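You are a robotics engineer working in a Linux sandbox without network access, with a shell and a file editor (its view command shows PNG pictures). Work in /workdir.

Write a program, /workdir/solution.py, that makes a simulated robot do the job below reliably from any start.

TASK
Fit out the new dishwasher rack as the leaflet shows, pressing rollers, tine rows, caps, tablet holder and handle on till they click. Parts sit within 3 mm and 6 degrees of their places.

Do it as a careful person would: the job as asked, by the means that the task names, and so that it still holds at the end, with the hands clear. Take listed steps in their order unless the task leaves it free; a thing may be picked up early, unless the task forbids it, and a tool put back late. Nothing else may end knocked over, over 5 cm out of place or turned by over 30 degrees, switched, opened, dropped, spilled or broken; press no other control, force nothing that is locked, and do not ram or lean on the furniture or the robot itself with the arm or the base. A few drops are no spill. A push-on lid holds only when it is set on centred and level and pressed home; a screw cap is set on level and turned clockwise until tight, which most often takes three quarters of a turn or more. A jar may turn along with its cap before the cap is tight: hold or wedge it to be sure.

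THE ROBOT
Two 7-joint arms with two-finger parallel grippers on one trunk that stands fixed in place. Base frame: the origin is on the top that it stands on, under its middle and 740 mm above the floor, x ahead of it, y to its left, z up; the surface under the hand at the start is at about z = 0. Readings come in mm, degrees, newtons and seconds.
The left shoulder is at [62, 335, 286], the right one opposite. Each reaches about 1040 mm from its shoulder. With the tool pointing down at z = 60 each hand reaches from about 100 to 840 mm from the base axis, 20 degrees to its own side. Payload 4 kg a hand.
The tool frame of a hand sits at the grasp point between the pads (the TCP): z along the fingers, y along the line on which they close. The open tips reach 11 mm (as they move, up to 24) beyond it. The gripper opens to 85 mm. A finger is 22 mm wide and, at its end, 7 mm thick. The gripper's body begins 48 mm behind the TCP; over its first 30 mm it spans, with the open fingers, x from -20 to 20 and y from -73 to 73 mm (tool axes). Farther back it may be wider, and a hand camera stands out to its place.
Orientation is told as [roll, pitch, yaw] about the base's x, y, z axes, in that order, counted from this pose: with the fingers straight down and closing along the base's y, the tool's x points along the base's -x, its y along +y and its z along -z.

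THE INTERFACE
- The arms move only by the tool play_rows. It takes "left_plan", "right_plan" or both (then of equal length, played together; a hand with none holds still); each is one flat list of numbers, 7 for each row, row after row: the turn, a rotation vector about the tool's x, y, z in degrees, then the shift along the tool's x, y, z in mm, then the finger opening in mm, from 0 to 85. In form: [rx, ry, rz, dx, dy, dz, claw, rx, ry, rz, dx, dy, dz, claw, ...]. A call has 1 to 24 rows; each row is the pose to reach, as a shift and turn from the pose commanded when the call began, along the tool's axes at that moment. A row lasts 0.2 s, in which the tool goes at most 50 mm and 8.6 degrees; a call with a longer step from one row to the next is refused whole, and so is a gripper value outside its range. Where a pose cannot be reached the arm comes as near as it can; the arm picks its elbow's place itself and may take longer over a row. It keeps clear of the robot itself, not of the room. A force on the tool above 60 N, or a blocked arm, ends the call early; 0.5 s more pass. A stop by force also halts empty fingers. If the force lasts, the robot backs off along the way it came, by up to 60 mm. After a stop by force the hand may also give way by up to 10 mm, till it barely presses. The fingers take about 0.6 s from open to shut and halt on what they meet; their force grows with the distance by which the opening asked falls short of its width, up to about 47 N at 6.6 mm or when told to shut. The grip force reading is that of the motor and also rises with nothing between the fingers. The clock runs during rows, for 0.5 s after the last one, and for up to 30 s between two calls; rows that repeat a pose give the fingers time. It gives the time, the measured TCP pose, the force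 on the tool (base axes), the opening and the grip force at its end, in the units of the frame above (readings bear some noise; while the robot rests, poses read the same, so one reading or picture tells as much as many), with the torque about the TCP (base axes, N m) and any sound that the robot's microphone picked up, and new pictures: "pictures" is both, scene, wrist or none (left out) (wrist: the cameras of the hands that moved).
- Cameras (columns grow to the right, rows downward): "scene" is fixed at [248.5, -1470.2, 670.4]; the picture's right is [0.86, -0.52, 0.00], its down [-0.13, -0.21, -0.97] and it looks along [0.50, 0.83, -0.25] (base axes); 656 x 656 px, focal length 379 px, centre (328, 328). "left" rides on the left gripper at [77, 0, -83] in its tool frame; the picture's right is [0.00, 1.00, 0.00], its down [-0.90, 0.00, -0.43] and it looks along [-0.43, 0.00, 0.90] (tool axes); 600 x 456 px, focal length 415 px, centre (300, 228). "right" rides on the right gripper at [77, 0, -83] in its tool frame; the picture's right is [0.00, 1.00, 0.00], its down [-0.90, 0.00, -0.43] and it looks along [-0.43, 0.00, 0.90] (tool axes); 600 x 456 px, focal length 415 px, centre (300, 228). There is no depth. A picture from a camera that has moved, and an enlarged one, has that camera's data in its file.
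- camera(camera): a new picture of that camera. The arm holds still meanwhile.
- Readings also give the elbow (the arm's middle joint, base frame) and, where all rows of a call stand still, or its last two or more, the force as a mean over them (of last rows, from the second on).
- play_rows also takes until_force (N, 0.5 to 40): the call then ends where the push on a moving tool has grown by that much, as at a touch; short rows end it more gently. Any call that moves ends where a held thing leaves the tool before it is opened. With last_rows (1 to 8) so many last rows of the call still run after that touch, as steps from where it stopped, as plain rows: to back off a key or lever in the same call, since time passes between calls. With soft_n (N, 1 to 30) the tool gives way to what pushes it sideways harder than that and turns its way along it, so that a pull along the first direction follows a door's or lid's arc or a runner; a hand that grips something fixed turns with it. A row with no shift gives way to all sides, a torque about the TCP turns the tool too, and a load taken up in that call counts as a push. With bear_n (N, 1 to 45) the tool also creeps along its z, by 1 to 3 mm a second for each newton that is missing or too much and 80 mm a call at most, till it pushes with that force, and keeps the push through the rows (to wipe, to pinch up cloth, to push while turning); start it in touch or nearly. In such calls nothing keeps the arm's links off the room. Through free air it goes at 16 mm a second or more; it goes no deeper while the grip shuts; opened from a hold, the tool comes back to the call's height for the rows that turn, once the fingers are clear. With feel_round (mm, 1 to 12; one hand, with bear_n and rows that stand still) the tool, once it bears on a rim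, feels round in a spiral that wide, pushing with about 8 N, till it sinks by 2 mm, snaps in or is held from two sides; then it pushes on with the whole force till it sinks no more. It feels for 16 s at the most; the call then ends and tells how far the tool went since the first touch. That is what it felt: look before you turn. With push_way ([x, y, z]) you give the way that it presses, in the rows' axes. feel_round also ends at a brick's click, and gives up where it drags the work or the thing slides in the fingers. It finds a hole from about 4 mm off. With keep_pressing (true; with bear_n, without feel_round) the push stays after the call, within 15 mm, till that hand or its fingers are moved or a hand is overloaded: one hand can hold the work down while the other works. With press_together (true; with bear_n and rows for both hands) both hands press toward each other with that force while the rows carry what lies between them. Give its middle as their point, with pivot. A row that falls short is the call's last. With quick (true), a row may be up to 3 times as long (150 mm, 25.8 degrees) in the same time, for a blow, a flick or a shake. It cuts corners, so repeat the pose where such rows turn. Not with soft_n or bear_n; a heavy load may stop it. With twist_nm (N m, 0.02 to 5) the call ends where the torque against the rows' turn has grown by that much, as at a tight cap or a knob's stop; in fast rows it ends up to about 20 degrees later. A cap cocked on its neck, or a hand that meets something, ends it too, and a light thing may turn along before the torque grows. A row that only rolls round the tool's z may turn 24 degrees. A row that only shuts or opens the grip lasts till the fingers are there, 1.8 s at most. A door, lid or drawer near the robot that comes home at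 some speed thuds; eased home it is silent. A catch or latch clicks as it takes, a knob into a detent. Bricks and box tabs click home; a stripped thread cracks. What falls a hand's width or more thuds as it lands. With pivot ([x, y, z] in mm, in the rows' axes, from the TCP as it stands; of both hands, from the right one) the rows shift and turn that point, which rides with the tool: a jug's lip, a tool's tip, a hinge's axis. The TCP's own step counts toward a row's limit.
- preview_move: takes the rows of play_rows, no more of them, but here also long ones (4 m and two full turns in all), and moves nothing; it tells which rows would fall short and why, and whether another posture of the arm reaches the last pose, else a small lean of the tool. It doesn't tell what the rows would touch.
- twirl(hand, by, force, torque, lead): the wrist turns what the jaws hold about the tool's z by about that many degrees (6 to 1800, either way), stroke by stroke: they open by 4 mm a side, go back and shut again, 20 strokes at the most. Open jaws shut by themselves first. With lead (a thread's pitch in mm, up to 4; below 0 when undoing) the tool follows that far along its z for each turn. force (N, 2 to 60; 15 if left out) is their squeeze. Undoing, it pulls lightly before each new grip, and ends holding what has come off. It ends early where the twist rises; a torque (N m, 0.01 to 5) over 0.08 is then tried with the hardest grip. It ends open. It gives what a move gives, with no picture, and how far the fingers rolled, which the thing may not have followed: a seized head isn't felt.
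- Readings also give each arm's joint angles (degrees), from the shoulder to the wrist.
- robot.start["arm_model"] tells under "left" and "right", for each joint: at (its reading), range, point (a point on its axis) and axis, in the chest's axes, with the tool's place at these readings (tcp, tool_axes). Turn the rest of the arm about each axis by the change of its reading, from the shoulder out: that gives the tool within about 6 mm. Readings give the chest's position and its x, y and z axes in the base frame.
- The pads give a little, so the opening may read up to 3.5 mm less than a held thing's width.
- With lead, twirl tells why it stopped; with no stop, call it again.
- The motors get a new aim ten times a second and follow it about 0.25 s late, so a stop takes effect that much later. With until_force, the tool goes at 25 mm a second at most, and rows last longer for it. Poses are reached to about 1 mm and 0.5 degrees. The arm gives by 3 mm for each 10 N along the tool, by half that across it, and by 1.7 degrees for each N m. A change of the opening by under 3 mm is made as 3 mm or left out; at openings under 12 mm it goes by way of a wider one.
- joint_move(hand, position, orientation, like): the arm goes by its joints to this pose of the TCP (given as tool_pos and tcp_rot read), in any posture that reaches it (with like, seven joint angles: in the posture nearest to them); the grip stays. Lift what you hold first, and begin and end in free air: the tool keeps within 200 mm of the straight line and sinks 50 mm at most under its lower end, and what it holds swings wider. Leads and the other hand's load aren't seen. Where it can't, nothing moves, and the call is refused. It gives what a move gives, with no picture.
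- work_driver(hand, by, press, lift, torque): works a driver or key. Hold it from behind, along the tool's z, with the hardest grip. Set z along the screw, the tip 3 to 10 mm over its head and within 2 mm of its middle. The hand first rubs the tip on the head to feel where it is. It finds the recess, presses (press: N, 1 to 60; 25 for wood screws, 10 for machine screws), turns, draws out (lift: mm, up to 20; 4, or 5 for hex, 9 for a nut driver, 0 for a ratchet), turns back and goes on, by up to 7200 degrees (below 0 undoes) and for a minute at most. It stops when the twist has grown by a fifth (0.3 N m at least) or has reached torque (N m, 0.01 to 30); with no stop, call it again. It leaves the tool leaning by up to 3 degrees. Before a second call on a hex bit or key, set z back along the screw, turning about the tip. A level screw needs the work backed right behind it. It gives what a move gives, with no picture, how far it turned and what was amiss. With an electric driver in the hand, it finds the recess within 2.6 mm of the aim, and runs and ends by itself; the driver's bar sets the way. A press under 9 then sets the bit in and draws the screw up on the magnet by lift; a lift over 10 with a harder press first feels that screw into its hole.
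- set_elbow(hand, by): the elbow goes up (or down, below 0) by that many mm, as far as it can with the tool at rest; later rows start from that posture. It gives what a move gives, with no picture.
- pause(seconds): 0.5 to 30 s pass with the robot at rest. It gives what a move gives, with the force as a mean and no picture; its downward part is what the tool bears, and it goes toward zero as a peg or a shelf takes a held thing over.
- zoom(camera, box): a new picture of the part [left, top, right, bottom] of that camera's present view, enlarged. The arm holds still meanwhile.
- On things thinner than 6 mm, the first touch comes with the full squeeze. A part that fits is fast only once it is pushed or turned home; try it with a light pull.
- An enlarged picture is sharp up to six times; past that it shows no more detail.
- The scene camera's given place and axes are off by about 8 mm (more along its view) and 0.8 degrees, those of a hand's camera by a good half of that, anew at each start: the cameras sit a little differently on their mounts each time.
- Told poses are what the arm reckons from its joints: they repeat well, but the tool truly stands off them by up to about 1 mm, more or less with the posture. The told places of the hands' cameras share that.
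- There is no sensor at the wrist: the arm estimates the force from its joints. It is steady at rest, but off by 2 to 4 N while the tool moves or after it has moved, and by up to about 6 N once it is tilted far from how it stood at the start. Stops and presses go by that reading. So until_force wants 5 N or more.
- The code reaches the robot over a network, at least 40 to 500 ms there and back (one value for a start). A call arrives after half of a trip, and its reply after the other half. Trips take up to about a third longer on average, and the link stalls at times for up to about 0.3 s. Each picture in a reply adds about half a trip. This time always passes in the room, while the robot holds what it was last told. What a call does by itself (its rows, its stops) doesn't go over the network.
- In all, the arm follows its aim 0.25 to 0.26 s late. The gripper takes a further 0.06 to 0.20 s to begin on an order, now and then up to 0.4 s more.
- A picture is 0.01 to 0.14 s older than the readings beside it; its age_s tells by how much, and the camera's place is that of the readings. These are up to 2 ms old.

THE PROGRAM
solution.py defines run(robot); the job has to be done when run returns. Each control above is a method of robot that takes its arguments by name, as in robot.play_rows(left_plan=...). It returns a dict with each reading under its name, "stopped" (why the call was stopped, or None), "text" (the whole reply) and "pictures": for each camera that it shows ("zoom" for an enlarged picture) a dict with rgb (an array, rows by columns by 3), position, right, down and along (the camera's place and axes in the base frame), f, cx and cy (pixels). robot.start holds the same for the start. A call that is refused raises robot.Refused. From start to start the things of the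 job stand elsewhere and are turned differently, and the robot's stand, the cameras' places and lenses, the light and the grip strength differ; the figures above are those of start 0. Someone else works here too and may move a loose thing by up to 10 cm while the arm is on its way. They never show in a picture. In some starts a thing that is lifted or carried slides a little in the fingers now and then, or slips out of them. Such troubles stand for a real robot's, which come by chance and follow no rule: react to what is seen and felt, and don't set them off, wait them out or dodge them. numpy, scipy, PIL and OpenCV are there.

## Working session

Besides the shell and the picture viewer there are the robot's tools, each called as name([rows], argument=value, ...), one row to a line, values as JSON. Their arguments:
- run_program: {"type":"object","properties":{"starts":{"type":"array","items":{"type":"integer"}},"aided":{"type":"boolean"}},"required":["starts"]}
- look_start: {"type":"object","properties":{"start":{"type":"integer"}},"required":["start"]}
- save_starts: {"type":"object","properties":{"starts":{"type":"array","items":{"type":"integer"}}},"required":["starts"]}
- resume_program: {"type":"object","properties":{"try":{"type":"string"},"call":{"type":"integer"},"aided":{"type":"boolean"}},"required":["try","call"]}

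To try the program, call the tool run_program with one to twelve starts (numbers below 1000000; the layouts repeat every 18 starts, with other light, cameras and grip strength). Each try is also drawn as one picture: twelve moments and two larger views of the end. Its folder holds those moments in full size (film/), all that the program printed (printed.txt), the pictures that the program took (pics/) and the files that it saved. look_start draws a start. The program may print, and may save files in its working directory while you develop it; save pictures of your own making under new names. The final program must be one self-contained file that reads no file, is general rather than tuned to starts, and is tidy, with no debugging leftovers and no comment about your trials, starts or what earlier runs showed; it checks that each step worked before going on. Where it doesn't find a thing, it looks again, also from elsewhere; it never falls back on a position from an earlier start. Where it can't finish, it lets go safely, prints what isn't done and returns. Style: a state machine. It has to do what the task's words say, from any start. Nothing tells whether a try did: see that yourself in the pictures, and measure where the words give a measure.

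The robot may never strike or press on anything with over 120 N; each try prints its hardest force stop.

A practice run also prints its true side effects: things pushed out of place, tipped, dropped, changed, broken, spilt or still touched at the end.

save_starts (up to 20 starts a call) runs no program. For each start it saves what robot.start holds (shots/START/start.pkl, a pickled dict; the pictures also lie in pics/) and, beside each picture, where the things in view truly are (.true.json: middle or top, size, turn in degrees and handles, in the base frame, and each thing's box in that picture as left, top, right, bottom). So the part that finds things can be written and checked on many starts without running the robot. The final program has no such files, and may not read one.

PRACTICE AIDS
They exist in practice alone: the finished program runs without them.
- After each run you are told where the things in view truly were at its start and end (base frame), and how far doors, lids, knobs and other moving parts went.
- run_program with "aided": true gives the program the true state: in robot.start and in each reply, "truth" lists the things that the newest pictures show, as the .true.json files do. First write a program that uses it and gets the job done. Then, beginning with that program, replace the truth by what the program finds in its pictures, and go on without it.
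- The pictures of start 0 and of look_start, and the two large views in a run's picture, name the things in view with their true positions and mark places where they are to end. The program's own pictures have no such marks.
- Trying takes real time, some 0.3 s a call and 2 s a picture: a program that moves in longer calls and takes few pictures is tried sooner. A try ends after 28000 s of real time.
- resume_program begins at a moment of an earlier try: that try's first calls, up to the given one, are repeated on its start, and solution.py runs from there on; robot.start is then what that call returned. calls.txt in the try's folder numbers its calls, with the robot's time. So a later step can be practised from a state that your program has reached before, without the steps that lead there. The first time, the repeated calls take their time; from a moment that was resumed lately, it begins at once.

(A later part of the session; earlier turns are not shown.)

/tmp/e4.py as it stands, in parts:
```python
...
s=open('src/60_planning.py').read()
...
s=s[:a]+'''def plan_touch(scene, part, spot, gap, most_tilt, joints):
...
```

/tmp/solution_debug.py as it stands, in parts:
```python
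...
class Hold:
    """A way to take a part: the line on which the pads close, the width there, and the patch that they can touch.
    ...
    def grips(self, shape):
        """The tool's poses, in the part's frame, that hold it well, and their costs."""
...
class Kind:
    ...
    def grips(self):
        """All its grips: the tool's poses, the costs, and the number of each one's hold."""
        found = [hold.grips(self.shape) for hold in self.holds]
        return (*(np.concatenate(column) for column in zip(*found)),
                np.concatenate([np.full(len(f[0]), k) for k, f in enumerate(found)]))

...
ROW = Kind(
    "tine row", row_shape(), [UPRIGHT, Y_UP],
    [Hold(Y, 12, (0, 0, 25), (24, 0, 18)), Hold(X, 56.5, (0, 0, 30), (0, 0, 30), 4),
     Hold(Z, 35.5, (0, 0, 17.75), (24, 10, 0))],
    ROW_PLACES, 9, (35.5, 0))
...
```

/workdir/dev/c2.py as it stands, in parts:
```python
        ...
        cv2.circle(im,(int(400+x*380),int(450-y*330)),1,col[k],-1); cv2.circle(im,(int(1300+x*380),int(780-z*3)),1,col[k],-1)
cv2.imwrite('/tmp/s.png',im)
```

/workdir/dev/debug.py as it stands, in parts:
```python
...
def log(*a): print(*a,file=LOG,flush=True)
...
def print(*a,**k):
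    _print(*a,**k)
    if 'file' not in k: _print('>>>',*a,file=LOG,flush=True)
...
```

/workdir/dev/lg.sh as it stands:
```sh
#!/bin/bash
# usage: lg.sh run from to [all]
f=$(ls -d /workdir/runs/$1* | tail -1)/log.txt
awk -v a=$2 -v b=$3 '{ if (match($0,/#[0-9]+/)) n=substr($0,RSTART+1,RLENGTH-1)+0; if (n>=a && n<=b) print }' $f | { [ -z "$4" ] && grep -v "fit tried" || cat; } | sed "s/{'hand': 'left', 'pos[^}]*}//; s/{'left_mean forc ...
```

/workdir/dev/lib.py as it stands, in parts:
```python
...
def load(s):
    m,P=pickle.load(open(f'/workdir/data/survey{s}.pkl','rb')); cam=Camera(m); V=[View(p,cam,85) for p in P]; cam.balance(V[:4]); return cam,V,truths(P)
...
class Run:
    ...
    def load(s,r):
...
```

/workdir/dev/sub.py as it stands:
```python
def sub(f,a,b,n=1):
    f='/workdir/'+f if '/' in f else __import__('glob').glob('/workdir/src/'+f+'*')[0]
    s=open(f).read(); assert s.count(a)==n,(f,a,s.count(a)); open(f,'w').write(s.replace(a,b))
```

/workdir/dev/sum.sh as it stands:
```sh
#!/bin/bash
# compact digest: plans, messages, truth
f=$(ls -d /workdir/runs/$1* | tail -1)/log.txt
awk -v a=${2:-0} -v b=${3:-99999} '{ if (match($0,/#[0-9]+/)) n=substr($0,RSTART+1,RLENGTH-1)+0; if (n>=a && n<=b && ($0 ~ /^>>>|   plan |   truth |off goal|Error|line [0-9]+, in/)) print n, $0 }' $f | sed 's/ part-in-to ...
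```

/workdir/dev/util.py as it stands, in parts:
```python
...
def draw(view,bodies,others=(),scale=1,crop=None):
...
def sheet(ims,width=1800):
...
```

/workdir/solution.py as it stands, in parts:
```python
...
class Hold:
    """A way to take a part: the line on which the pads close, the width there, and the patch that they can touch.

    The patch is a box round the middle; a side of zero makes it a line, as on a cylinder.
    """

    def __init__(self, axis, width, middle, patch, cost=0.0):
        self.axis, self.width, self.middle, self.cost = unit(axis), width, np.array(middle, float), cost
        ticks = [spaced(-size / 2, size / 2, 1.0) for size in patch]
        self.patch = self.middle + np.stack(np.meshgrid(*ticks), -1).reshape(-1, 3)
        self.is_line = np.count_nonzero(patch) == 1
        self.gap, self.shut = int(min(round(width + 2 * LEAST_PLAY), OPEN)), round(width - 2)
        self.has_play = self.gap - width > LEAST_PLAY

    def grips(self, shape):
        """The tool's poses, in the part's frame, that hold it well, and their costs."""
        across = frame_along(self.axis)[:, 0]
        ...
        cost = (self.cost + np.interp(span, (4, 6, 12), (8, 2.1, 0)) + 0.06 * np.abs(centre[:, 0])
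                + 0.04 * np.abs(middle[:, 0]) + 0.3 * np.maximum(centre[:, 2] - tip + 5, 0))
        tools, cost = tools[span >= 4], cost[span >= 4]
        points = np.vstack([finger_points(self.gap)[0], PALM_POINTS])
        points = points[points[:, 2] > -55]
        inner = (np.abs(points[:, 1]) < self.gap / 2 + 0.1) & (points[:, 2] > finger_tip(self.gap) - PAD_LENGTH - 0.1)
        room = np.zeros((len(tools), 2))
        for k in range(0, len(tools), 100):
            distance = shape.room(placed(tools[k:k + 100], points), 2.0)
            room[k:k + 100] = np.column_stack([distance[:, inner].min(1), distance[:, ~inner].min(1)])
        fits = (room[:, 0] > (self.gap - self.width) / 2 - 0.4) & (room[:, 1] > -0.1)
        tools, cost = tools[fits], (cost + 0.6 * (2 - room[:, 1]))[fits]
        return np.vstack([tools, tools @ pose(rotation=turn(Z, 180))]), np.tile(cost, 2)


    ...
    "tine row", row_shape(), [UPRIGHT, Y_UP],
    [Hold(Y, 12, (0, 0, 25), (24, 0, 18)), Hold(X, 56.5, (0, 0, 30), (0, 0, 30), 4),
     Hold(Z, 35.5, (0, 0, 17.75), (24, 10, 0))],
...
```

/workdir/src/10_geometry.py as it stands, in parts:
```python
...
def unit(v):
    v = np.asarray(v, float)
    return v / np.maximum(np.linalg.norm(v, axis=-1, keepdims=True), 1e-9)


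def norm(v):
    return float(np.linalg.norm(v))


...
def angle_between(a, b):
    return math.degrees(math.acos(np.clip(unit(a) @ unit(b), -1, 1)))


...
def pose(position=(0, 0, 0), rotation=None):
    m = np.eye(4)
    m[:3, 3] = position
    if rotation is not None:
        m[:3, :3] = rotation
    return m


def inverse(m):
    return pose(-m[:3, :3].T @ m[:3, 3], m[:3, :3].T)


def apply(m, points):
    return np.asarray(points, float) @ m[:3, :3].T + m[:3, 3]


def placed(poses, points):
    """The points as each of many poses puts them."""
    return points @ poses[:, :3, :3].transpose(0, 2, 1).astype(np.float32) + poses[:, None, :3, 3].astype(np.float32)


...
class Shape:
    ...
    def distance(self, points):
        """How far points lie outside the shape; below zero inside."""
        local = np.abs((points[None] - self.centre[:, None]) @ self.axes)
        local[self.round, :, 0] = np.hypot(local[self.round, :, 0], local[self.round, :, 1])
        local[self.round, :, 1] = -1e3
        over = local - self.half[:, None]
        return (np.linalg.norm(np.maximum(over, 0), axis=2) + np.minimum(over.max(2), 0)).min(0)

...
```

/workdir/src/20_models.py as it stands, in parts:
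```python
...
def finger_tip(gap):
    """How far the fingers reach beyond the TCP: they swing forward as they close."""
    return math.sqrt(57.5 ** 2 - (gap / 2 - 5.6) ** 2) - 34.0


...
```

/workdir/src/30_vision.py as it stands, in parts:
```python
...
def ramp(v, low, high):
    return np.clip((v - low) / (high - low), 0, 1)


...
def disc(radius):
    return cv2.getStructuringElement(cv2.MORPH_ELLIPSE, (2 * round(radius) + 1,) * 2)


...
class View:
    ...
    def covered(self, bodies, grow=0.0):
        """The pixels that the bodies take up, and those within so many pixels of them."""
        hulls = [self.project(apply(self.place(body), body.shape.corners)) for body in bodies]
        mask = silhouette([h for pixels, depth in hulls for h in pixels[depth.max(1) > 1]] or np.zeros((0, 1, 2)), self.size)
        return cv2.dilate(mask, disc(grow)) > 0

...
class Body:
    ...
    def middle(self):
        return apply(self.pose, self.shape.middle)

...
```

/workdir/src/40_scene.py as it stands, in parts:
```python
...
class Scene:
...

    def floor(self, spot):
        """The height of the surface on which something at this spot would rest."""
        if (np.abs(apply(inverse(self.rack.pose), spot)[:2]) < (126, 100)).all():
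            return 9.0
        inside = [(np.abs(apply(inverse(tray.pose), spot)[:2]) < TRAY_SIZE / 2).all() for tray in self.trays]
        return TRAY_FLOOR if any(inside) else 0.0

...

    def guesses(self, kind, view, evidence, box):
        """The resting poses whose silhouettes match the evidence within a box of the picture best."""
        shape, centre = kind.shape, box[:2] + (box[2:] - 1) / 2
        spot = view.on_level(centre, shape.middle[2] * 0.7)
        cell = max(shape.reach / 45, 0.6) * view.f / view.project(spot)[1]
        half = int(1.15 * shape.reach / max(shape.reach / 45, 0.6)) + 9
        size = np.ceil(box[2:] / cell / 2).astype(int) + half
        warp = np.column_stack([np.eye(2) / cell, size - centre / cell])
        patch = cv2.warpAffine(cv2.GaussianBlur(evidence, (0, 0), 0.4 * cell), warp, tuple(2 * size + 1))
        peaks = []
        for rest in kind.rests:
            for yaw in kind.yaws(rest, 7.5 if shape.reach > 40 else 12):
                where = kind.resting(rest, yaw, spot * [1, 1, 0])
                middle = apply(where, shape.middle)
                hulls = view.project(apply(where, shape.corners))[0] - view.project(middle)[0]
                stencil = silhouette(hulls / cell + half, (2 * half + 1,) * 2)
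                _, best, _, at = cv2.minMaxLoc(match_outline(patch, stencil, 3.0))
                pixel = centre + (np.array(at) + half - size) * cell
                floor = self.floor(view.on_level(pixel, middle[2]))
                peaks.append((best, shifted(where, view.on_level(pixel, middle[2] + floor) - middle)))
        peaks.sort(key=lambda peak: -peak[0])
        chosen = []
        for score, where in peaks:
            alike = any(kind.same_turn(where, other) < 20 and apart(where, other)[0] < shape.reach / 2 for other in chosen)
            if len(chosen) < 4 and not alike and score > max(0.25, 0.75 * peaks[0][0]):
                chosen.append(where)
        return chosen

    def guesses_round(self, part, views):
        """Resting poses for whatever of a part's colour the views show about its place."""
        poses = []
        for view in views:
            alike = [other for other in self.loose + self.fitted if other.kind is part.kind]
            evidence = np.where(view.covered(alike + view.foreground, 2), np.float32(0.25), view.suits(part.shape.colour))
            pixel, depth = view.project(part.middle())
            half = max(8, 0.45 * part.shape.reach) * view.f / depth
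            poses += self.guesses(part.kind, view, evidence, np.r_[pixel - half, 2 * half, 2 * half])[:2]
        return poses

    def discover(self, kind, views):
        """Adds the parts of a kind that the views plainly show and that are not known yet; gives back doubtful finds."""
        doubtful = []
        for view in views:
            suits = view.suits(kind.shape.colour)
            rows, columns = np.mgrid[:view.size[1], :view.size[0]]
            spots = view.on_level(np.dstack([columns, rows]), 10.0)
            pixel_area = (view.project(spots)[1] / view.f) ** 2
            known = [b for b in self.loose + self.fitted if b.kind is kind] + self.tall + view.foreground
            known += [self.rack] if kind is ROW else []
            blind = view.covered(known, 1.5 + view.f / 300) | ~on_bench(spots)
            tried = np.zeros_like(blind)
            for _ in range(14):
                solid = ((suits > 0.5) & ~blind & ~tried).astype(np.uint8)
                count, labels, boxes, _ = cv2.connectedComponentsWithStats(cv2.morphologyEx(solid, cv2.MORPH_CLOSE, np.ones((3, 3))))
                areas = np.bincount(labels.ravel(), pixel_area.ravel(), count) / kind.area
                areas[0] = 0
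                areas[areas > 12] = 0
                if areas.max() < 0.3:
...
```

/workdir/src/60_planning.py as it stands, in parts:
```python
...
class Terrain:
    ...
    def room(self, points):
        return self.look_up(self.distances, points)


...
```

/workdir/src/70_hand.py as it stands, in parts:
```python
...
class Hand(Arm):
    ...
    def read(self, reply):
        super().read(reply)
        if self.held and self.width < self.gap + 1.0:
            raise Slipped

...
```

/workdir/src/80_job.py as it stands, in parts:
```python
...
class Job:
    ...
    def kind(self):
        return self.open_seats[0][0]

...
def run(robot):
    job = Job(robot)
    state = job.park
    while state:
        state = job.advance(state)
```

View /tmp/s1.png

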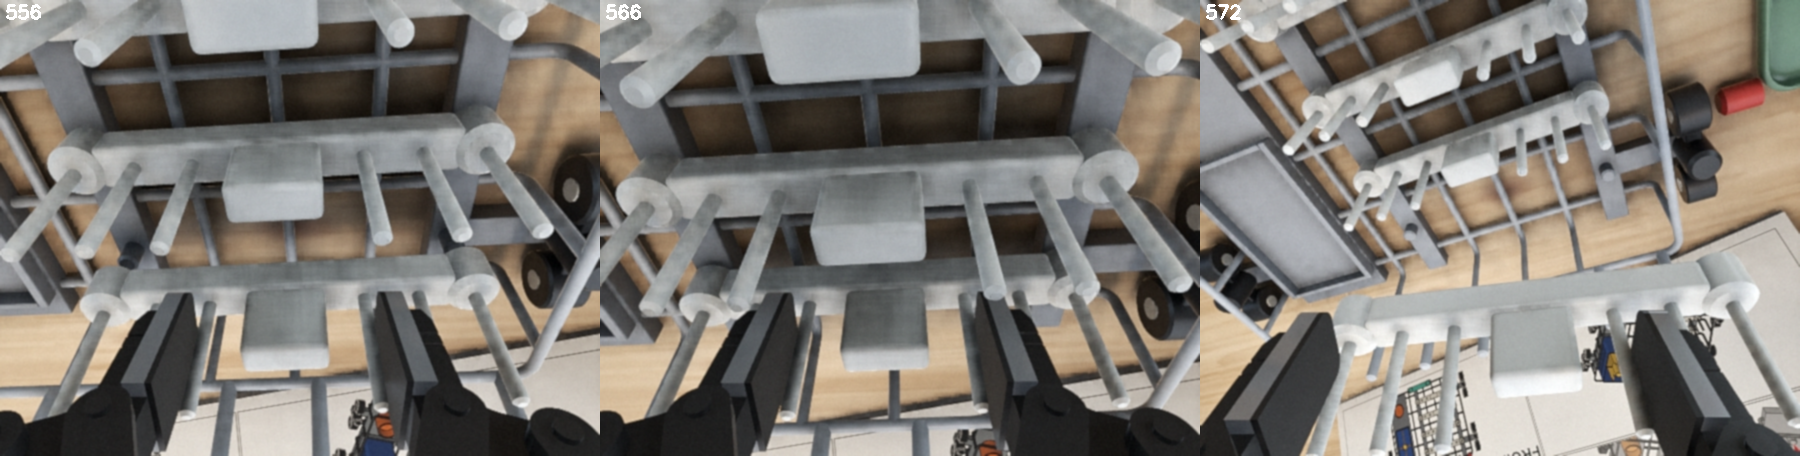

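```bash
cd /workdir && cat dev/p1.py; python3 - <<'E'
exec(open('dev/sub.py').read())
sub('38','''    The patch is a box round the middle; a side of zero makes it a line, as on a cylinder.
    """

    def __init__(self, axis, width, middle, patch, cost=0.0):
        self.axis, self.width, self.middle, self.cost = unit(axis), width, np.array(middle, float), cost
''','''    The patch is a box round the middle; a side of zero makes it a line, as on a cylinder. The margin is kept between
    the fingers' backs and the part, where they could wedge in it.
    """

    def __init__(self, axis, width, middle, patch, cost=0.0, margin=0.0):
        self.axis, self.width, self.middle, self.cost, self.margin = unit(axis), width, np.array(middle, float), cost, margin
''')
sub('38','''shape.room(placed(tools[k:k + 100], points), 2.0)
            room[k:k + 100] = np.column_stack([distance[:, inner].min(1), distance[:, ~inner].min(1)])''','''shape.room(placed(tools[k:k + 100], points), self.margin + 2)
            room[k:k + 100] = np.column_stack([distance[:, inner].min(1), distance[:, ~inner].min(1) - self.margin])''')
sub('38','Hold(X, 56.5, (0, 0, 30), (0, 0, 30), 4)','Hold(X, 56.5, (0, 0, 36), (0, 0, 30), 3, margin=3.5)')
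E
cat > dev/w2.py <<'E'
exec(open('/workdir/dev/lib.py').read())
for m in (0,3,3.5,4,4.3):
    h=Hold(X,56.5,(0,0,36),(0,0,30),3,margin=m); G,c=h.grips(ROW.shape); G,c=G[:len(G)//2],c[:len(G)//2]
    tilt=np.degrees(np.arctan2(G[:,1,2],-G[:,2,2])).round(); print('margin',m,len(G))
    for t in sorted(set(tilt)):
        if t<0 or t%15>1: continue
        k=np.flatnonzero(tilt==t); k=k[np.argsort(c[k])[:3]]
        print('  ',t,[(round(c[i],1),(apply(inverse(G[i]),(0,0,52))[[0,2]]-[0,finger_tip(56)]).round(1).tolist()) for i in k])
E
python3 dev/w2.py | sed 's/np.float64//g'
```

```text
exec(open('/workdir/dev/lib.py').read())
KINDS={k.name:k for k in LEAFLET_ORDER}
def desc(kind,p):
    if not p: return 'NONE'
    a,b=p.start@p.grip,p.end@p.grip
    f=lambda t:'%d%s/%d'%(angle_between(t[:3,2],-Z),'u' if t[2,0]>0 else 'd',abs(np.degrees(np.arcsin(t[2,1]))))
    return '%s%.1f h%d %s>%s g%d,%d'%('S' if p.is_seating else 'r%d:'%kind.nearest_rest(p.end)[0],p.cost,kind.holds.index(p.hold),f(a),f(b),p.start_gap,p.end_gap)
for s in map(int,sys.argv[1:]):
    cam,V,T,rack,trays,leaf=loadbig(s); S=Scene(rack,trays,leaf)
    for n,p in pickle.load(open(f'/workdir/data/parts{s}.pkl','rb')):
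        k=KINDS[n]; b=Body(k,k.shape,p,LOOSE)
        r,lev=k.nearest_rest(p)
        if k is CUP: lev=pose(b.middle()-k.shape.middle)
        if apart(lev,p)[1]<9 or k in (CAP,CUP,HANDLE) or k.same_turn(lev,p)<9:
            b.pose=shifted(lev,Z*(S.floor(b.middle())-apply(lev,k.shape.skin)[:,2].min()))
        S.loose.append(b)
    print('start',s)
    for k in LEAFLET_ORDER:
        out=[]; t0=time.time()
        for seat in k.seats:
            P=sorted([b for b in S.loose if b.kind is k],key=lambda b:(k.nearest_rest(b.pose)[0],norm(b.middle()-SHOULDER)))
            if not P: continue
            part=P[0]; txt=''
            for i in range(4):
                seat0=seat; seat=pose(POCKET)@seat if k.host and i==0 else seat; p=plan_move(S,part,rack.pose@seat); txt+=desc(k,p)+' '
                if not p or p.is_seating: break
                part.pose=p.end
            part.pose=rack.pose@seat; S.loose.remove(part); S.fitted.append(part); out.append(txt)
        print('  ',k.name[-7:],'%.0fs'%(time.time()-t0),'| '.join(out))
margin 0 1354
   0.0 [((3.9), [0.0, -11.7]), ((4.2), [2.5, -11.7]), ((4.2), [-2.5, -11.7])]
   15.0 [((4.5), [12.1, -18.4]), ((4.6), [1.6, -11.1]), ((4.6), [12.1, -16.5])]
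   30.0 [((3.9), [13.0, -14.9]), ((4.0), [10.5, -11.3]), ((4.1), [8.0, -11.3])]
   45.0 [((3.3), [11.3, -10.6]), ((3.5), [13.8, -12.4]), ((3.6), [16.3, -16.0])]
   60.0 [((3.2), [13.9, -10.9]), ((3.3), [16.4, -12.7]), ((3.4), [11.4, -9.1])]
   75.0 [((3.0), [15.5, -8.9]), ((3.1), [13.0, -8.9]), ((3.2), [18.0, -10.7])]
   90.0 [((3.0), [16.0, -4.7]), ((3.0), [16.0, -6.5]), ((3.1), [18.5, -6.5])]
   105.0 [((3.0), [15.5, -0.6]), ((3.1), [18.0, -0.6]), ((3.2), [13.0, -2.4])]
   120.0 [((3.2), [13.9, 5.1]), ((3.3), [11.4, 3.3]), ((3.4), [16.4, 6.9])]
   135.0 [((3.5), [8.8, 10.2]), ((3.6), [6.3, 6.6]), ((3.7), [6.3, 8.4])]
   150.0 [((5.0), [-0.0, 7.3]), ((5.2), [-0.0, 9.1]), ((5.5), [-0.0, 11.0])]
margin 3 649
   0.0 [((9.4), [0.0, -6.2]), ((9.7), [2.5, -6.2]), ((9.7), [-2.5, -6.2])]
   15.0 [((6.9), [9.1, -7.5]), ((9.5), [1.6, -5.7]), ((9.6), [4.1, -5.7])]
   30.0 [((6.4), [10.5, -7.7]), ((6.4), [13.0, -11.3]), ((6.5), [16.0, -16.8])]
   45.0 [((5.0), [11.3, -8.8]), ((5.3), [19.3, -16.0]), ((5.4), [13.8, -10.6])]
   60.0 [((4.5), [13.9, -9.1]), ((4.5), [11.4, -7.3]), ((4.6), [18.9, -10.9])]
   75.0 [((4.2), [15.5, -7.0]), ((4.2), [18.0, -7.0]), ((4.2), [13.0, -5.2])]
   90.0 [((3.6), [16.0, -4.7]), ((3.7), [18.5, -4.7]), ((3.7), [13.5, -4.7])]
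   105.0 [((4.2), [15.5, 1.2]), ((4.2), [13.0, 1.2]), ((4.2), [18.0, 3.1])]
   120.0 [((4.5), [13.9, 6.9]), ((4.6), [8.9, 5.1]), ((4.7), [5.9, 3.3])]
   135.0 [((5.3), [3.3, 6.6]), ((5.7), [6.3, 10.2]), ((5.8), [8.8, 12.0])]
margin 3.5 539
   0.0 [((9.7), [0.0, -6.2]), ((10.0), [2.5, -6.2]), ((10.0), [-2.5, -6.2])]
   15.0 [((9.8), [1.6, -5.7]), ((9.9), [4.1, -5.7]), ((10.0), [-0.9, -5.7])]
   30.0 [((7.0), [10.5, -5.9]), ((7.1), [3.0, -5.9]), ((7.2), [5.5, -5.9])]
   45.0 [((5.6), [19.3, -16.0]), ((5.7), [13.8, -10.6]), ((5.7), [11.3, -7.0])]
   60.0 [((4.8), [13.9, -9.1]), ((4.8), [11.4, -7.3]), ((4.9), [18.9, -10.9])]
   75.0 [((4.5), [15.5, -7.0]), ((4.5), [18.0, -7.0]), ((4.5), [13.0, -5.2])]
   90.0 [((3.9), [16.0, -4.7]), ((4.0), [18.5, -4.7]), ((4.0), [13.5, -4.7])]
   105.0 [((4.5), [15.5, 1.2]), ((4.5), [13.0, 1.2]), ((4.5), [18.0, 3.1])]
   120.0 [((4.8), [13.9, 6.9]), ((4.9), [8.9, 5.1]), ((5.0), [5.9, 3.3])]
   135.0 [((5.6), [3.3, 6.6]), ((6.0), [6.3, 10.2]), ((6.3), [3.3, 8.4])]
margin 4 428
   15.0 [((10.1), [1.6, -5.7]), ((10.2), [4.1, -5.7]), ((10.3), [-0.9, -5.7])]
   30.0 [((7.3), [10.5, -5.9]), ((7.5), [13.0, -9.5]), ((7.6), [16.0, -14.9])]
   45.0 [((6.0), [11.3, -7.0]), ((6.3), [16.3, -12.4]), ((6.6), [19.3, -14.2])]
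   60.0 [((5.2), [18.9, -10.9]), ((5.3), [21.9, -12.7]), ((5.4), [16.4, -9.1])]
   75.0 [((4.8), [18.0, -7.0]), ((4.8), [13.0, -5.2]), ((4.9), [15.5, -5.2])]
   90.0 [((4.2), [16.0, -4.7]), ((4.3), [18.5, -4.7]), ((4.3), [13.5, -4.7])]
   105.0 [((4.8), [13.0, 1.2]), ((4.8), [18.0, 3.1]), ((4.9), [15.5, 3.1])]
   120.0 [((5.2), [8.9, 5.1]), ((5.3), [5.9, 3.3]), ((5.4), [11.4, 6.9])]
   135.0 [((6.3), [6.3, 10.2]), ((6.6), [3.3, 8.4]), ((7.0), [6.3, 12.0])]
margin 4.3 344
   30.0 [((7.5), [10.5, -5.9]), ((7.7), [13.0, -9.5]), ((13.3), [3.0, -4.1])]
   45.0 [((6.8), [19.3, -14.2]), ((6.9), [13.8, -8.8]), ((7.2), [16.3, -10.6])]
   60.0 [((5.5), [16.4, -9.1]), ((5.7), [13.9, -7.3]), ((5.9), [11.4, -5.5])]
   75.0 [((5.0), [18.0, -7.0]), ((5.0), [13.0, -5.2]), ((5.1), [15.5, -5.2])]
   90.0 [((4.6), [16.0, -2.9]), ((4.7), [18.5, -2.9]), ((4.7), [13.5, -2.9])]
   105.0 [((5.0), [13.0, 1.2]), ((5.0), [18.0, 3.1]), ((5.1), [15.5, 3.1])]
   120.0 [((5.5), [11.4, 6.9]), ((5.7), [13.9, 8.7]), ((6.6), [5.9, 5.1])]
   135.0 [((6.8), [3.3, 8.4]), ((7.2), [6.3, 12.0]), ((10.8), [3.3, 10.2])]
```

```bash
cd /workdir && for d in runs/03[012]_*; do n=$(basename $d); awk -v n=$n '/   plan /{p=""; if ($0 ~ /h1 .* g6[0-9],6/) {p=$0; sub(/pick.*/,"",p); gsub(/ +/," ",p)}} /fit held tine/ && p!="" {s=$0; sub(/.*sup/,"",s); sub(/ at.*/,"",s); gsub(/ +/," ",s); print n, p, s; p=""}' $d/log.txt; done | cut -c1-170
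```

```text
031_start19  plan S7.9 h1 59u/0>29d/0 g62,62 part-in-tool [-2.5 0. 21.5]   0.81 n250 d[ 0. 0.1 -1.3 0.1 5. 0.1]
031_start22  plan r0:11.3 h1 37d/0>52u/0 g62,62 part-in-tool [ 0. 0. 19.7]   0.97 n220 d[-0.1 0.2 -0.3 -0.2 -1.6 -0.1]
031_start22  plan S5.7 h1 15d/0>14d/0 g64,64 part-in-tool [-8. 0. 16.1]   0.89 n214 d[-0.1 -0. 0.4 0.1 -0.3 -0.2]
031_start26  plan S5.7 h1 14d/0>14d/0 g64,64 part-in-tool [-8. 0. 16.1]   0.89 n204 d[-1.7 -0.3 0.2 0.4 -1. -0.2]
031_start28  plan S5.7 h1 14d/0>15d/0 g64,64 part-in-tool [-8. 0. 16.1]   0.81 n218 d[-0.4 -0.1 0.2 0.2 0.3 0.2]
031_start29  plan S5.7 h1 14d/0>14d/0 g64,64 part-in-tool [-8. 0. 16.1]   0.92 n205 d[-0.1 -0.3 -0.7 1. -2. 2.8]
031_start32  plan S9.2 h1 59u/0>30d/0 g62,62 part-in-tool [-2.5 -0. 23.3]   0.72 n281 d[-0.5 0.5 0.8 -0.2 -0.3 -0. ]
031_start33  plan S5.7 h1 14d/0>14d/0 g64,64 part-in-tool [-8. 0. 16.1]   0.82 n220 d[-0.5 0.2 0.5 -0. 0.3 0.3]
031_start35  plan S11.6 h1 52u/0>37d/0 g60,60 part-in-tool [ 2.5 0. 25.1]   0.84 n306 d[-1.4 -0.2 0.2 0.4 -2.4 0.1]
032_start36  plan S7.6 h1 59u/0>29d/0 g62,62 part-in-tool [-2.5 0. 21.5]   0.57 n280 d[ 0.8 0. -1.5 -0.7 -0.4 -1. ]
032_start38  plan S5.7 h1 15d/0>14d/0 g64,64 part-in-tool [-8. 0. 16.1]   0.85 n202 d[-1.5 0.2 -0.3 0.1 0.1 0.1]
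032_start39  plan S5.7 h1 14d/0>14d/0 g64,64 part-in-tool [-8. 0. 16.1]   0.75 n217 d[-0.5 -0. -0. -0.6 -1.2 -3.3]
032_start41  plan S9.2 h1 59u/0>30d/0 g62,62 part-in-tool [-2.5 -0. 23.3]   0.90 n281 d[ 0.2 -0.5 1. 0.3 0.6 0.2]
032_start42  plan S5.7 h1 15d/0>15d/0 g64,64 part-in-tool [-8. 0. 16.1]   0.91 n220 d[-0.4 -0.4 0. 0.2 -0.3 -0.1]
032_start43  plan S5.7 h1 14d/0>14d/0 g64,64 part-in-tool [-8. 0. 16.1]   0.67 n219 d[-0.9 0.4 -0.2 -0.8 -2.6 -2.9]
032_start43  plan r0:14.3 h1 34d/0>59u/0 g62,62 part-in-tool [ 5. 0. 17.9]   0.97 n255 d[-0.6 0.4 -0.9 -0.3 -1.2 0.1]
032_start43  plan S6.1 h1 14u/0>15u/0 g64,64 part-in-tool [ 8. 0. 16.1]   0.91 n282 d[ 0.6 0.4 -0.7 0. -0.5 -0.2]
032_start45  plan S5.7 h1 14d/0>14d/0 g64,64 part-in-tool [-8. 0. 16.1]   0.76 n217 d[-1. 0.5 -0.1 -0.3 -0.7 0.3]
032_start48  plan r0:12.0 h1 30d/0>59u/0 g62,62 part-in-tool [-2.5 0. 19.7]   0.96 n229 d[ 0.6 0.3 0.1 0. -0.8 0.4]
032_start48  plan S8.5 h1 59u/0>30d/0 g62,62 part-in-tool [-2.5 -0. 23.3]   0.90 n289 d[ 0.6 0.5 0.2 -0. 0.5 -0.1]
032_start49  plan r0:11.5 h1 44d/0>45u/0 g62,62 part-in-tool [ 2.5 0. 17.9]   0.98 n192 d[ 0. -0.2 0.4 0.3 -0.9 0.2]
032_start49  plan S6.1 h1 29d/0>29d/0 g62,62 part-in-tool [-2.5 0. 21.5]   0.72 n255 d[-0.7 -0.1 0.6 0.2 -0.2 0. ]
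```

```bash
cd /workdir && sed -i 's/for m in (0,3,3.5,4,4.3)/for m in (1.5,2,2.5)/; s/if t<0 or t%15>1: continue/if t<0 or t>62: continue/' dev/w2.py && python3 dev/w2.py | sed 's/np.float64//g'
```

```text
margin 1.5 1004
   0.0 [((5.5), [0.0, -8.0]), ((5.8), [2.5, -8.0]), ((5.8), [-2.5, -8.0])]
   7.0 [((5.6), [2.1, -7.9]), ((5.7), [-0.4, -7.9]), ((5.8), [10.1, -9.7])]
   15.0 [((5.5), [12.1, -16.5]), ((5.5), [1.6, -9.3]), ((5.6), [4.1, -9.3])]
   23.0 [((5.0), [14.1, -19.5]), ((5.3), [11.1, -12.2]), ((5.4), [14.1, -17.7])]
   30.0 [((4.8), [13.0, -14.9]), ((5.0), [10.5, -9.5]), ((5.0), [16.0, -20.4])]
   38.0 [((4.3), [12.2, -12.0]), ((4.5), [9.7, -10.2]), ((4.5), [14.7, -15.6])]
   45.0 [((4.1), [16.3, -14.2]), ((4.1), [13.8, -12.4]), ((4.1), [11.3, -8.8])]
   53.0 [((3.7), [12.7, -9.0]), ((3.8), [15.2, -10.8]), ((3.9), [17.7, -12.6])]
   60.0 [((3.6), [13.9, -9.1]), ((3.7), [11.4, -7.3]), ((3.8), [16.4, -10.9])]
margin 2 874
   0.0 [((5.8), [0.0, -8.0]), ((6.1), [2.5, -8.0]), ((6.1), [-2.5, -8.0])]
   7.0 [((5.9), [2.1, -7.9]), ((6.0), [-0.4, -7.9]), ((6.1), [10.1, -9.7])]
   15.0 [((6.0), [1.6, -7.5]), ((6.1), [4.1, -7.5]), ((6.2), [-0.9, -7.5])]
   23.0 [((5.7), [14.1, -17.7]), ((5.8), [11.1, -10.4]), ((5.9), [3.6, -8.6])]
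   30.0 [((5.3), [10.5, -9.5]), ((5.3), [13.0, -13.1]), ((5.5), [16.0, -18.6])]
   38.0 [((4.6), [12.2, -12.0]), ((4.8), [14.7, -15.6]), ((4.8), [17.7, -19.2])]
   45.0 [((4.4), [16.3, -14.2]), ((4.4), [13.8, -12.4]), ((4.4), [11.3, -8.8])]
   53.0 [((4.0), [12.7, -9.0]), ((4.1), [15.2, -10.8]), ((4.1), [17.7, -12.6])]
   60.0 [((3.9), [13.9, -9.1]), ((3.9), [11.4, -7.3]), ((4.0), [18.9, -10.9])]
margin 2.5 788
   0.0 [((6.1), [0.0, -8.0]), ((6.4), [2.5, -8.0]), ((6.4), [-2.5, -8.0])]
   7.0 [((6.2), [2.1, -7.9]), ((6.3), [-0.4, -7.9]), ((6.5), [-2.9, -7.9])]
   15.0 [((6.3), [1.6, -7.5]), ((6.4), [4.1, -7.5]), ((6.5), [-0.9, -7.5])]
   23.0 [((6.5), [14.1, -15.9]), ((6.5), [3.6, -6.8]), ((6.5), [6.1, -6.8])]
   30.0 [((5.6), [10.5, -9.5]), ((5.6), [13.0, -13.1]), ((6.1), [10.5, -7.7])]
   38.0 [((5.3), [12.2, -10.2]), ((5.4), [14.7, -13.8]), ((5.5), [17.7, -17.4])]
   45.0 [((4.7), [16.3, -14.2]), ((4.7), [13.8, -12.4]), ((4.7), [11.3, -8.8])]
   53.0 [((4.3), [12.7, -9.0]), ((4.4), [15.2, -10.8]), ((4.4), [17.7, -12.6])]
   60.0 [((4.2), [13.9, -9.1]), ((4.2), [11.4, -7.3]), ((4.3), [18.9, -10.9])]
```

```bash
cd /workdir && python3 - <<'E'
exec(open('dev/sub.py').read())
sub('38','3, margin=3.5)','3, margin=2.5)')
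sub('40','''    def floor(self, spot):
        """The height of the surface on which something at this spot would rest."""
        if (np.abs(apply(inverse(self.rack.pose), spot)[:2]) < (126, 100)).all():
            return 9.0
''','''    def in_rack(self, spot):
        return (np.abs(apply(inverse(self.rack.pose), spot)[:2]) < (126, 100)).all()

    def floor(self, spot):
        """The height of the surface on which something at this spot would rest."""
        if self.in_rack(spot):
            return 9.0
''')
sub('40','''    def guesses(self, kind, view, evidence, box):''','''    def evidence(self, kind, view):
        """How well each pixel suits a kind's colour. The rack would pass for white, so on it only what is paler counts."""
        suits = view.suits(kind.shape.colour)
        bare = view.covered([self.rack]) & ~view.covered(self.fitted + view.foreground) & (view.suits("grey") > 0.5)
        if kind is ROW and bare.any():
            paleness = np.log(view.rgb + 8) @ np.array([4, 0, -3], np.float32)
            paler = cv2.morphologyEx(ramp(paleness - np.median(paleness[bare]), 0.2, 0.45), cv2.MORPH_OPEN, disc(2))
            return np.where(view.covered([self.rack], 3), suits * paler, suits)
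        return suits

    def guesses(self, kind, view, evidence, box):''')
sub('40','''np.float32(0.25), view.suits(part.shape.colour))''','''np.float32(0.25), self.evidence(part.kind, view))''')
sub('40','''            suits = view.suits(kind.shape.colour)
            rows, columns''','''            suits = self.evidence(kind, view)
            rows, columns''')
sub('40','''            known += [self.rack] if kind is ROW else []
''','')
E
cat > dev/w3.py <<'E'
exec(open('/workdir/dev/lib.py').read())
ims=[]
for a in sys.argv[1:]:
    name,n=a.split(':'); run=Run(name); V,S,part,held=run.load(int(n)); t0=time.time()
    for b in S.loose: b.is_sure=True
    before=list(S.loose); d=S.discover(ROW,V)
    new=[b for b in S.loose if b not in before]
    print(a,len(V),'%.1fs'%(time.time()-t0),[(b.middle().round(),round(b.support,2),round(angle_between(b.pose[:3,2],Z))) for b in new],'doubt',[(b.middle().round(),round(b.support,2)) for b in d])
    v=[v for v in V if v.n==int(n)][0]
    ims+= [draw(v,new+d), np.repeat((S.evidence(ROW,v)*255).astype(np.uint8)[...,None],3,2)]
cv2.imwrite('/tmp/s.png',sheet(ims,1800))
E
python3 dev/w3.py 032_start52:512 032_start52:604 032_start52:614 2>&1 | tail; dev/lg.sh 032_start52 608 630 | grep camera
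```

```text
032_start52:512 2 0.6s [(array([542., 377.,  36.]), 0.98, 0)] doubt []
032_start52:604 2 0.8s [(array([542., 377.,  36.]), 0.97, 0), (array([519., 386.,  37.]), 0.96, 0)] doubt []
032_start52:614 4 1.0s [(array([542., 377.,  36.]), 0.98, 0), (array([527., 394.,  33.]), 0.75, 4)] doubt []
 #611 camera
 #614 camera
 #616 camera
 #619 camera
 #622 camera
 #624 camera
 #626 camera
 #628 camera
 #630 camera
```

View /tmp/s.png

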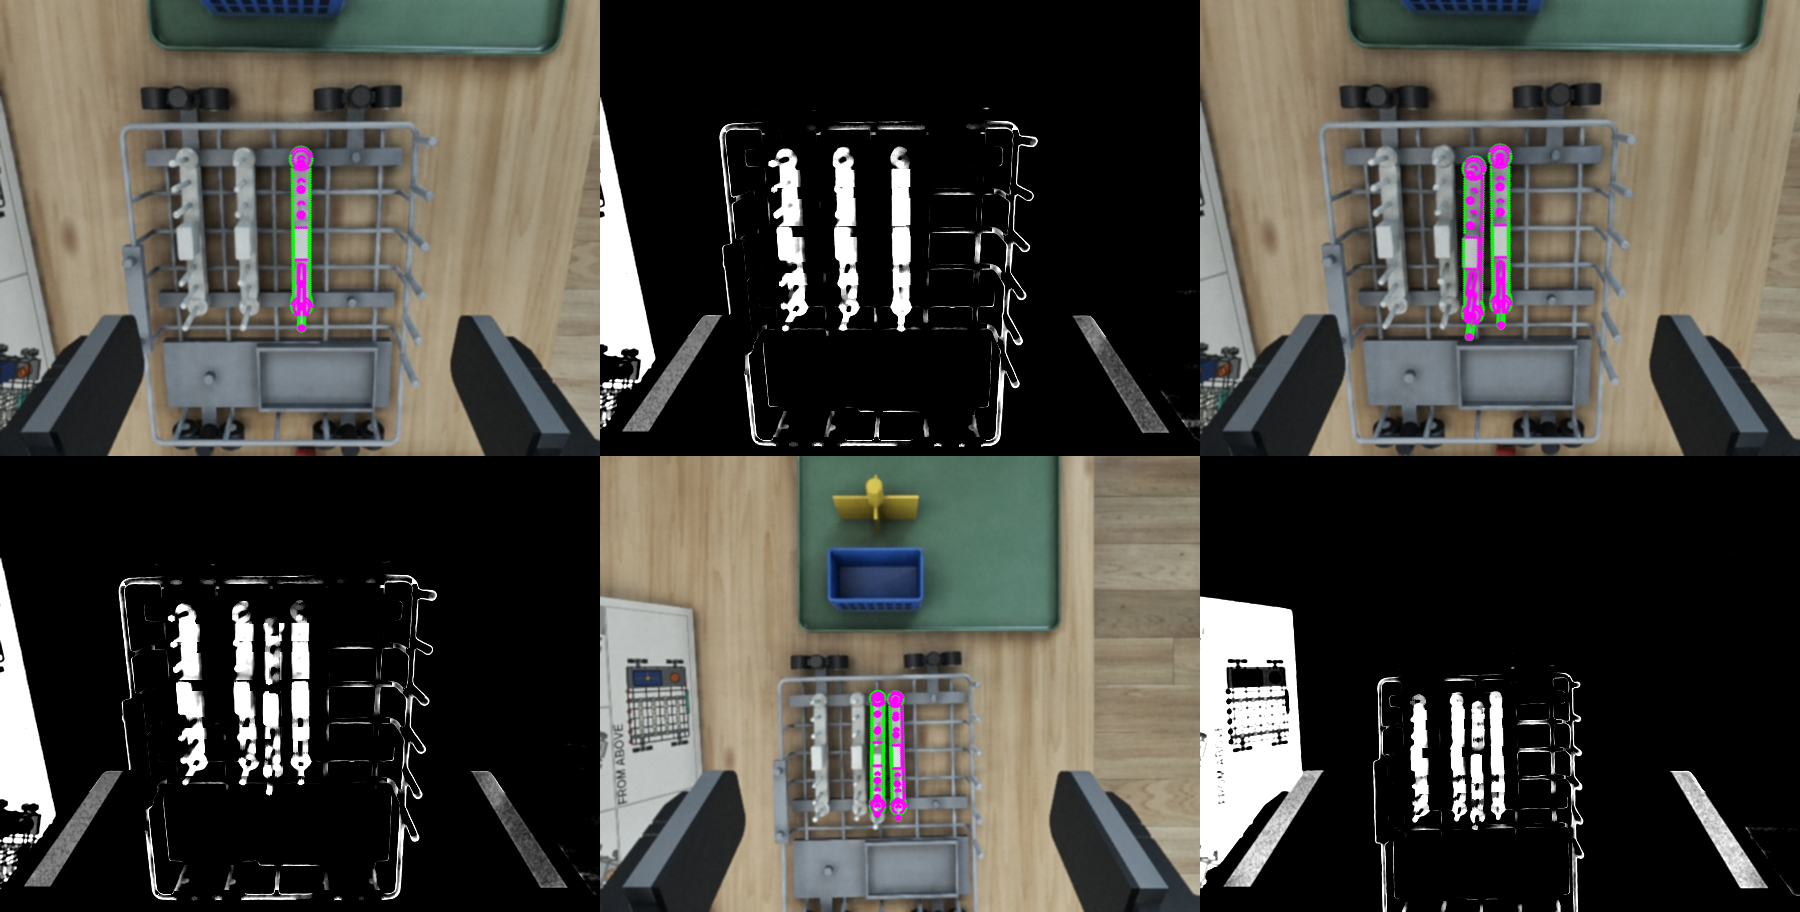

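```bash
cd /workdir && python3 - <<'E'
exec(open('dev/sub.py').read())
sub('40','''            paler = cv2.morphologyEx(ramp(paleness - np.median(paleness[bare]), 0.2, 0.45), cv2.MORPH_OPEN, disc(2))
            return np.where(view.covered([self.rack], 3), suits * paler, suits)
''','''            paler = suits * ramp(paleness - np.median(paleness[bare]), 0.15, 0.4)
            return np.where(view.covered([self.rack], 3), cv2.morphologyEx(paler, cv2.MORPH_OPEN, disc(2)), suits)
''')
E
cat > dev/w4.py <<'E'
exec(open('/workdir/dev/lib.py').read())
for d in sorted(glob.glob('runs/03[1-2]*')):
    run=Run(d.split('/')[1]); out=[]
    for st in ('survey','check'):
        rs=[r for r in run.R if r['state']==st and r['views']]
        if not rs: continue
        V,S,part,held=run.load(rs[0]); t0=time.time()
        if st=='survey': V=V[:4]; old=[b for b in S.loose if b.kind is ROW]; S.loose=[b for b in S.loose if b.kind is not ROW]
        else: old=[b for b in S.fitted if b.kind is ROW]; S.fitted=[b for b in S.fitted if b.kind is not ROW]
        dd=S.discover(ROW,V); new=[b for b in S.loose if b.kind is ROW]
        f=lambda b:(round(b.support,2),round(min([norm(b.middle()-o.middle()) for o in old])))
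        out.append('%s %.0fs %s doubt %s'%(st,time.time()-t0,[f(b) for b in new],[f(b) for b in dd]))
    print(d[9:],' | '.join(out),flush=True)
E
python3 dev/w4.py
```

```text
start19 survey 2s [(0.99, 0), (0.84, 0), (0.96, 0), (0.97, 0)] doubt [(0.63, 346)] | check 2s [(0.9, 1), (0.87, 0), (0.92, 1), (0.93, 1)] doubt []
start22 survey 1s [(0.99, 0), (0.92, 0), (0.97, 0), (0.98, 0)] doubt [] | check 1s [(0.95, 0), (0.96, 0), (0.96, 0), (0.93, 0)] doubt []
start26 survey 1s [(0.9, 0), (0.97, 0), (0.98, 0), (0.98, 5)] doubt [] | check 1s [(0.92, 0), (0.96, 0), (0.95, 0), (0.84, 0)] doubt [(0.57, 18)]
start28 survey 2s [(0.8, 0), (0.98, 0), (0.99, 0), (0.99, 0)] doubt [] | check 2s [(0.97, 0), (0.94, 0), (0.97, 0), (0.97, 0)] doubt []
start29 survey 1s [(0.9, 0), (0.96, 0), (0.99, 0), (0.98, 0)] doubt [] | check 1s [(0.96, 0), (0.96, 0), (0.93, 0), (0.97, 0)] doubt []
start32 survey 1s [(0.99, 0), (0.96, 0), (0.97, 0), (0.98, 0)] doubt [] | check 1s [(0.93, 0), (0.98, 0), (0.96, 0), (0.94, 0)] doubt []
start33 survey 1s [(0.94, 0), (0.96, 0), (0.98, 0), (0.98, 0)] doubt [] | check 1s [(0.95, 0), (0.94, 0), (0.96, 0), (0.97, 0)] doubt []
start35 survey 1s [(0.99, 0), (0.96, 0), (0.97, 0), (0.99, 0)] doubt [] | check 1s [(0.95, 0), (0.96, 0), (0.94, 0), (0.87, 0)] doubt []
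start36 survey 1s [(0.99, 0), (0.93, 0), (0.97, 0), (0.99, 0)] doubt [] | check 2s [(0.92, 0), (0.96, 0), (0.96, 0), (0.92, 0)] doubt []
start38 survey 1s [(0.94, 0), (0.97, 0), (0.98, 0), (0.98, 0)] doubt [] | check 1s [(0.96, 0), (0.96, 0), (0.96, 0), (0.98, 0)] doubt []
start39 survey 1s [(0.95, 0), (0.96, 0), (0.96, 0), (0.97, 0)] doubt []
start41 survey 2s [(0.99, 0), (0.88, 0), (0.95, 0), (0.98, 0)] doubt [] | check 1s [(0.92, 0), (0.92, 0), (0.92, 0), (0.93, 0)] doubt []
start42 survey 1s [(0.87, 0), (0.97, 0), (0.99, 0), (0.99, 0)] doubt [] | check 1s [(0.97, 0), (0.97, 0), (0.98, 0), (0.95, 0)] doubt []
start43 survey 1s [(0.88, 0), (0.96, 0), (0.99, 0), (0.99, 0)] doubt [] | check 1s [(0.95, 0), (0.98, 0), (0.97, 0), (0.96, 0)] doubt []
start45 survey 1s [(0.85, 0), (0.97, 0), (0.99, 0), (0.98, 0)] doubt [] | check 1s [(0.95, 0), (0.96, 0), (0.98, 0), (0.96, 0)] doubt []
start48 survey 2s [(0.99, 0), (0.97, 0), (0.97, 0), (0.96, 0)] doubt [] | check 1s [(0.95, 0), (0.92, 0), (0.97, 0), (0.93, 0)] doubt []
start49 survey 1s [(0.99, 0), (0.92, 0), (0.98, 0), (0.99, 0)] doubt [(0.6, 280)] | check 2s [(0.95, 0), (0.97, 0), (0.96, 0), (0.93, 0)] doubt []
start52 survey 1s [(0.94, 0), (0.96, 0), (0.98, 0), (0.98, 0)] doubt []
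```

```bash
cd /workdir && grep -n "margin" src/38* && grep -n -A12 "def evidence" src/40* && dev/sum.sh 032_start36 0 700
```

```text
13:    The patch is a box round the middle; a side of zero makes it a line, as on a cylinder. The margin is kept between
17:    def __init__(self, axis, width, middle, patch, cost=0.0, margin=0.0):
18:        self.axis, self.width, self.middle, self.cost, self.margin = unit(axis), width, np.array(middle, float), cost, margin
50:            distance = shape.room(placed(tools[k:k + 100], points), self.margin + 2)
51:            room[k:k + 100] = np.column_stack([distance[:, inner].min(1), distance[:, ~inner].min(1) - self.margin])
128:    [Hold(Y, 12, (0, 0, 25), (24, 0, 18)), Hold(X, 56.5, (0, 0, 36), (0, 0, 30), 3, margin=2.5),
44:    def evidence(self, kind, view):
45-        """How well each pixel suits a kind's colour. The rack would pass for white, so on it only what is paler counts."""
46-        suits = view.suits(kind.shape.colour)
47-        bare = view.covered([self.rack]) & ~view.covered(self.fitted + view.foreground) & (view.suits("grey") > 0.5)
48-        if kind is ROW and bare.any():
49-            paleness = np.log(view.rgb + 8) @ np.array([4, 0, -3], np.float32)
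50-            paler = suits * ramp(paleness - np.median(paleness[bare]), 0.15, 0.4)
51-            return np.where(view.covered([self.rack], 3), cv2.morphologyEx(paler, cv2.MORPH_OPEN, disc(2)), suits)
52-        return suits
53-
54-    def guesses(self, kind, view, evidence, box):
55-        """The resting poses whose silhouettes match the evidence within a box of the picture best."""
56-        shape, centre = kind.shape, box[:2] + (box[2:] - 1) / 2
34 T clip [-0. 0.1 -1.1] 0 mine 0 [4.0, 37.0];34 plan S0.5 h1 7d/0>7d/0 g76,76;62 off goal j [-11.6 -10.1 6.2 -1. 1.2 0.] ;63 >>> roller clip: it did not go on its seat;78 off goal j [-14.3 -9.5 0.9 0.1 -0.4 -0.2] ;79 >>> roller clip: it did not go on its seat;99 T clip [0.3 0.4 -0.9] 0 mine 0 [0.0, 33.0];99 plan S0.3 h1 15u/0>14u/0 g74,76;126 off goal j [-0.6 -0.1 1.4 -1.9 1. 2.2] ;136 T clip [-0.5 0.4 -0.3] 0 mine 1 [4.0, 37.0];151 
>>> fitted a roller clip;151 T clip [0.2 0.7 0.7] 0 mine 0 [3.0, 36.0];158 T clip [-0.5 0.4 -0.7] 0 mine 0 [4.0, 37.0];158 plan S6.9 h2 15d/0>14d/0 g33,33;184 off goal j [0.4 -0.5 1.3 0.5 0.7 -0.6] ;198 >>> roller clip: it is not home;198 T clip [0.3 -0.3 -0.6] 0 mine 1 [4.0, 37.0];208 T clip [0.4 -0.2 -0.3] 0 mine 1 [4.0, 37.0];208 plan S6.6 h2 8d/0>7d/0 g33,33;230 off goal j [0.8 0.1 0.7 0.5 0.2 -0.4] ;241 T clip [-0.2 -0.3 -0.6] 0 mine 1 [4.0, 37.0];256 
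>>> fitted a roller clip;256 T clip [0.1 0.1 0.5] 0 mine 0 [3.0, 36.0];266 T clip [0.8 0.2 -0.9] 0 mine 0 [4.0, 37.0];266 plan S3.5 h1 22u/0>22u/0 g76,76;297 off goal p [0. 0. -0.1 0.5 -0.2 0.] snap;301 
>>> fitted a roller clip;301 T clip [-0.5 0.2 0.3] 0 mine 0 [3.0, 36.0];311 T clip [0.5 0. -0.2] 90 mine 90 [0.0, 17.0];311 plan r1:22.8 h3 44u/0>45u/0 g28,34;341 T clip [-0.6 0.2 -0.4] 90 mine 90 [0.0, 18.0];341 plan r0:10.5 h1 30d/0>59u/0 g76,76;375 T clip [0.5 0.5 -0.6] 0 mine 0 [0.0, 33.0];375 plan S5.2 h2 7u/0>7u/0 g33,33;405 off goal j [-10.4 19.3 1.5 1.6 -1.7 0.1] ;406 >>> roller clip: it did not go on its seat;423 off goal j [1.5 8.8 0.4 0.7 -0.7 -0.3] ;424 >>> roller clip: it did not go on its seat;430 >>> roller clip: it slipped out;442 T clip [-0.3 -0. -0.2] 90 mine 90 [0.0, 18.0];442 plan r1:16.1 h4 0u/0>0d/0 g34,34;474 T clip [0.3 0. -0.2] 90 mine 90 [0.0, 18.0];474 plan r0:9.5 h1 60u/0>30d/0 g76,76;507 T clip [0.4 -0. -0.6] 0 mine 0 [0.0, 33.0];507 plan S4.6 h2 7u/0>7u/0 g33,33;536 off goal j [-6.1 15.7 1.3 0.6 -0.5 -0.2] ;537 >>> roller clip: it did not go on its seat;555 off goal j [-12.3 21.5 1.7 0.7 -0.7 -0.1] ;556 >>> roller clip: it did not go on its seat;576 T clip [0.1 -0.1 -0.8] 0 mine 0 [0.0, 33.0];576 plan S4.2 h2 0u/0>0d/0 g33,33;593 >>> roller clip: it slipped out;605 T clip [0.4 -0.1 0.2] 90 mine 91 [18.0, 35.0];605 plan r1:15.8 h1 1d/0>0u/0 g74,76;636 T clip [0.3 0.1 -0.2] 90 mine 90 [0.0, 18.0];636 plan r0:9.9 h1 29d/0>59u/0 g76,76;665 T clip [0.1 -0.1 -0.8] 0 mine 0 [0.0, 33.0];665 plan S6.0 h2 14d/0>15d/0 g33,33;694 off goal j [-0.9 -0.3 1.1 -0.5 0.2 -0.2] ;
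```

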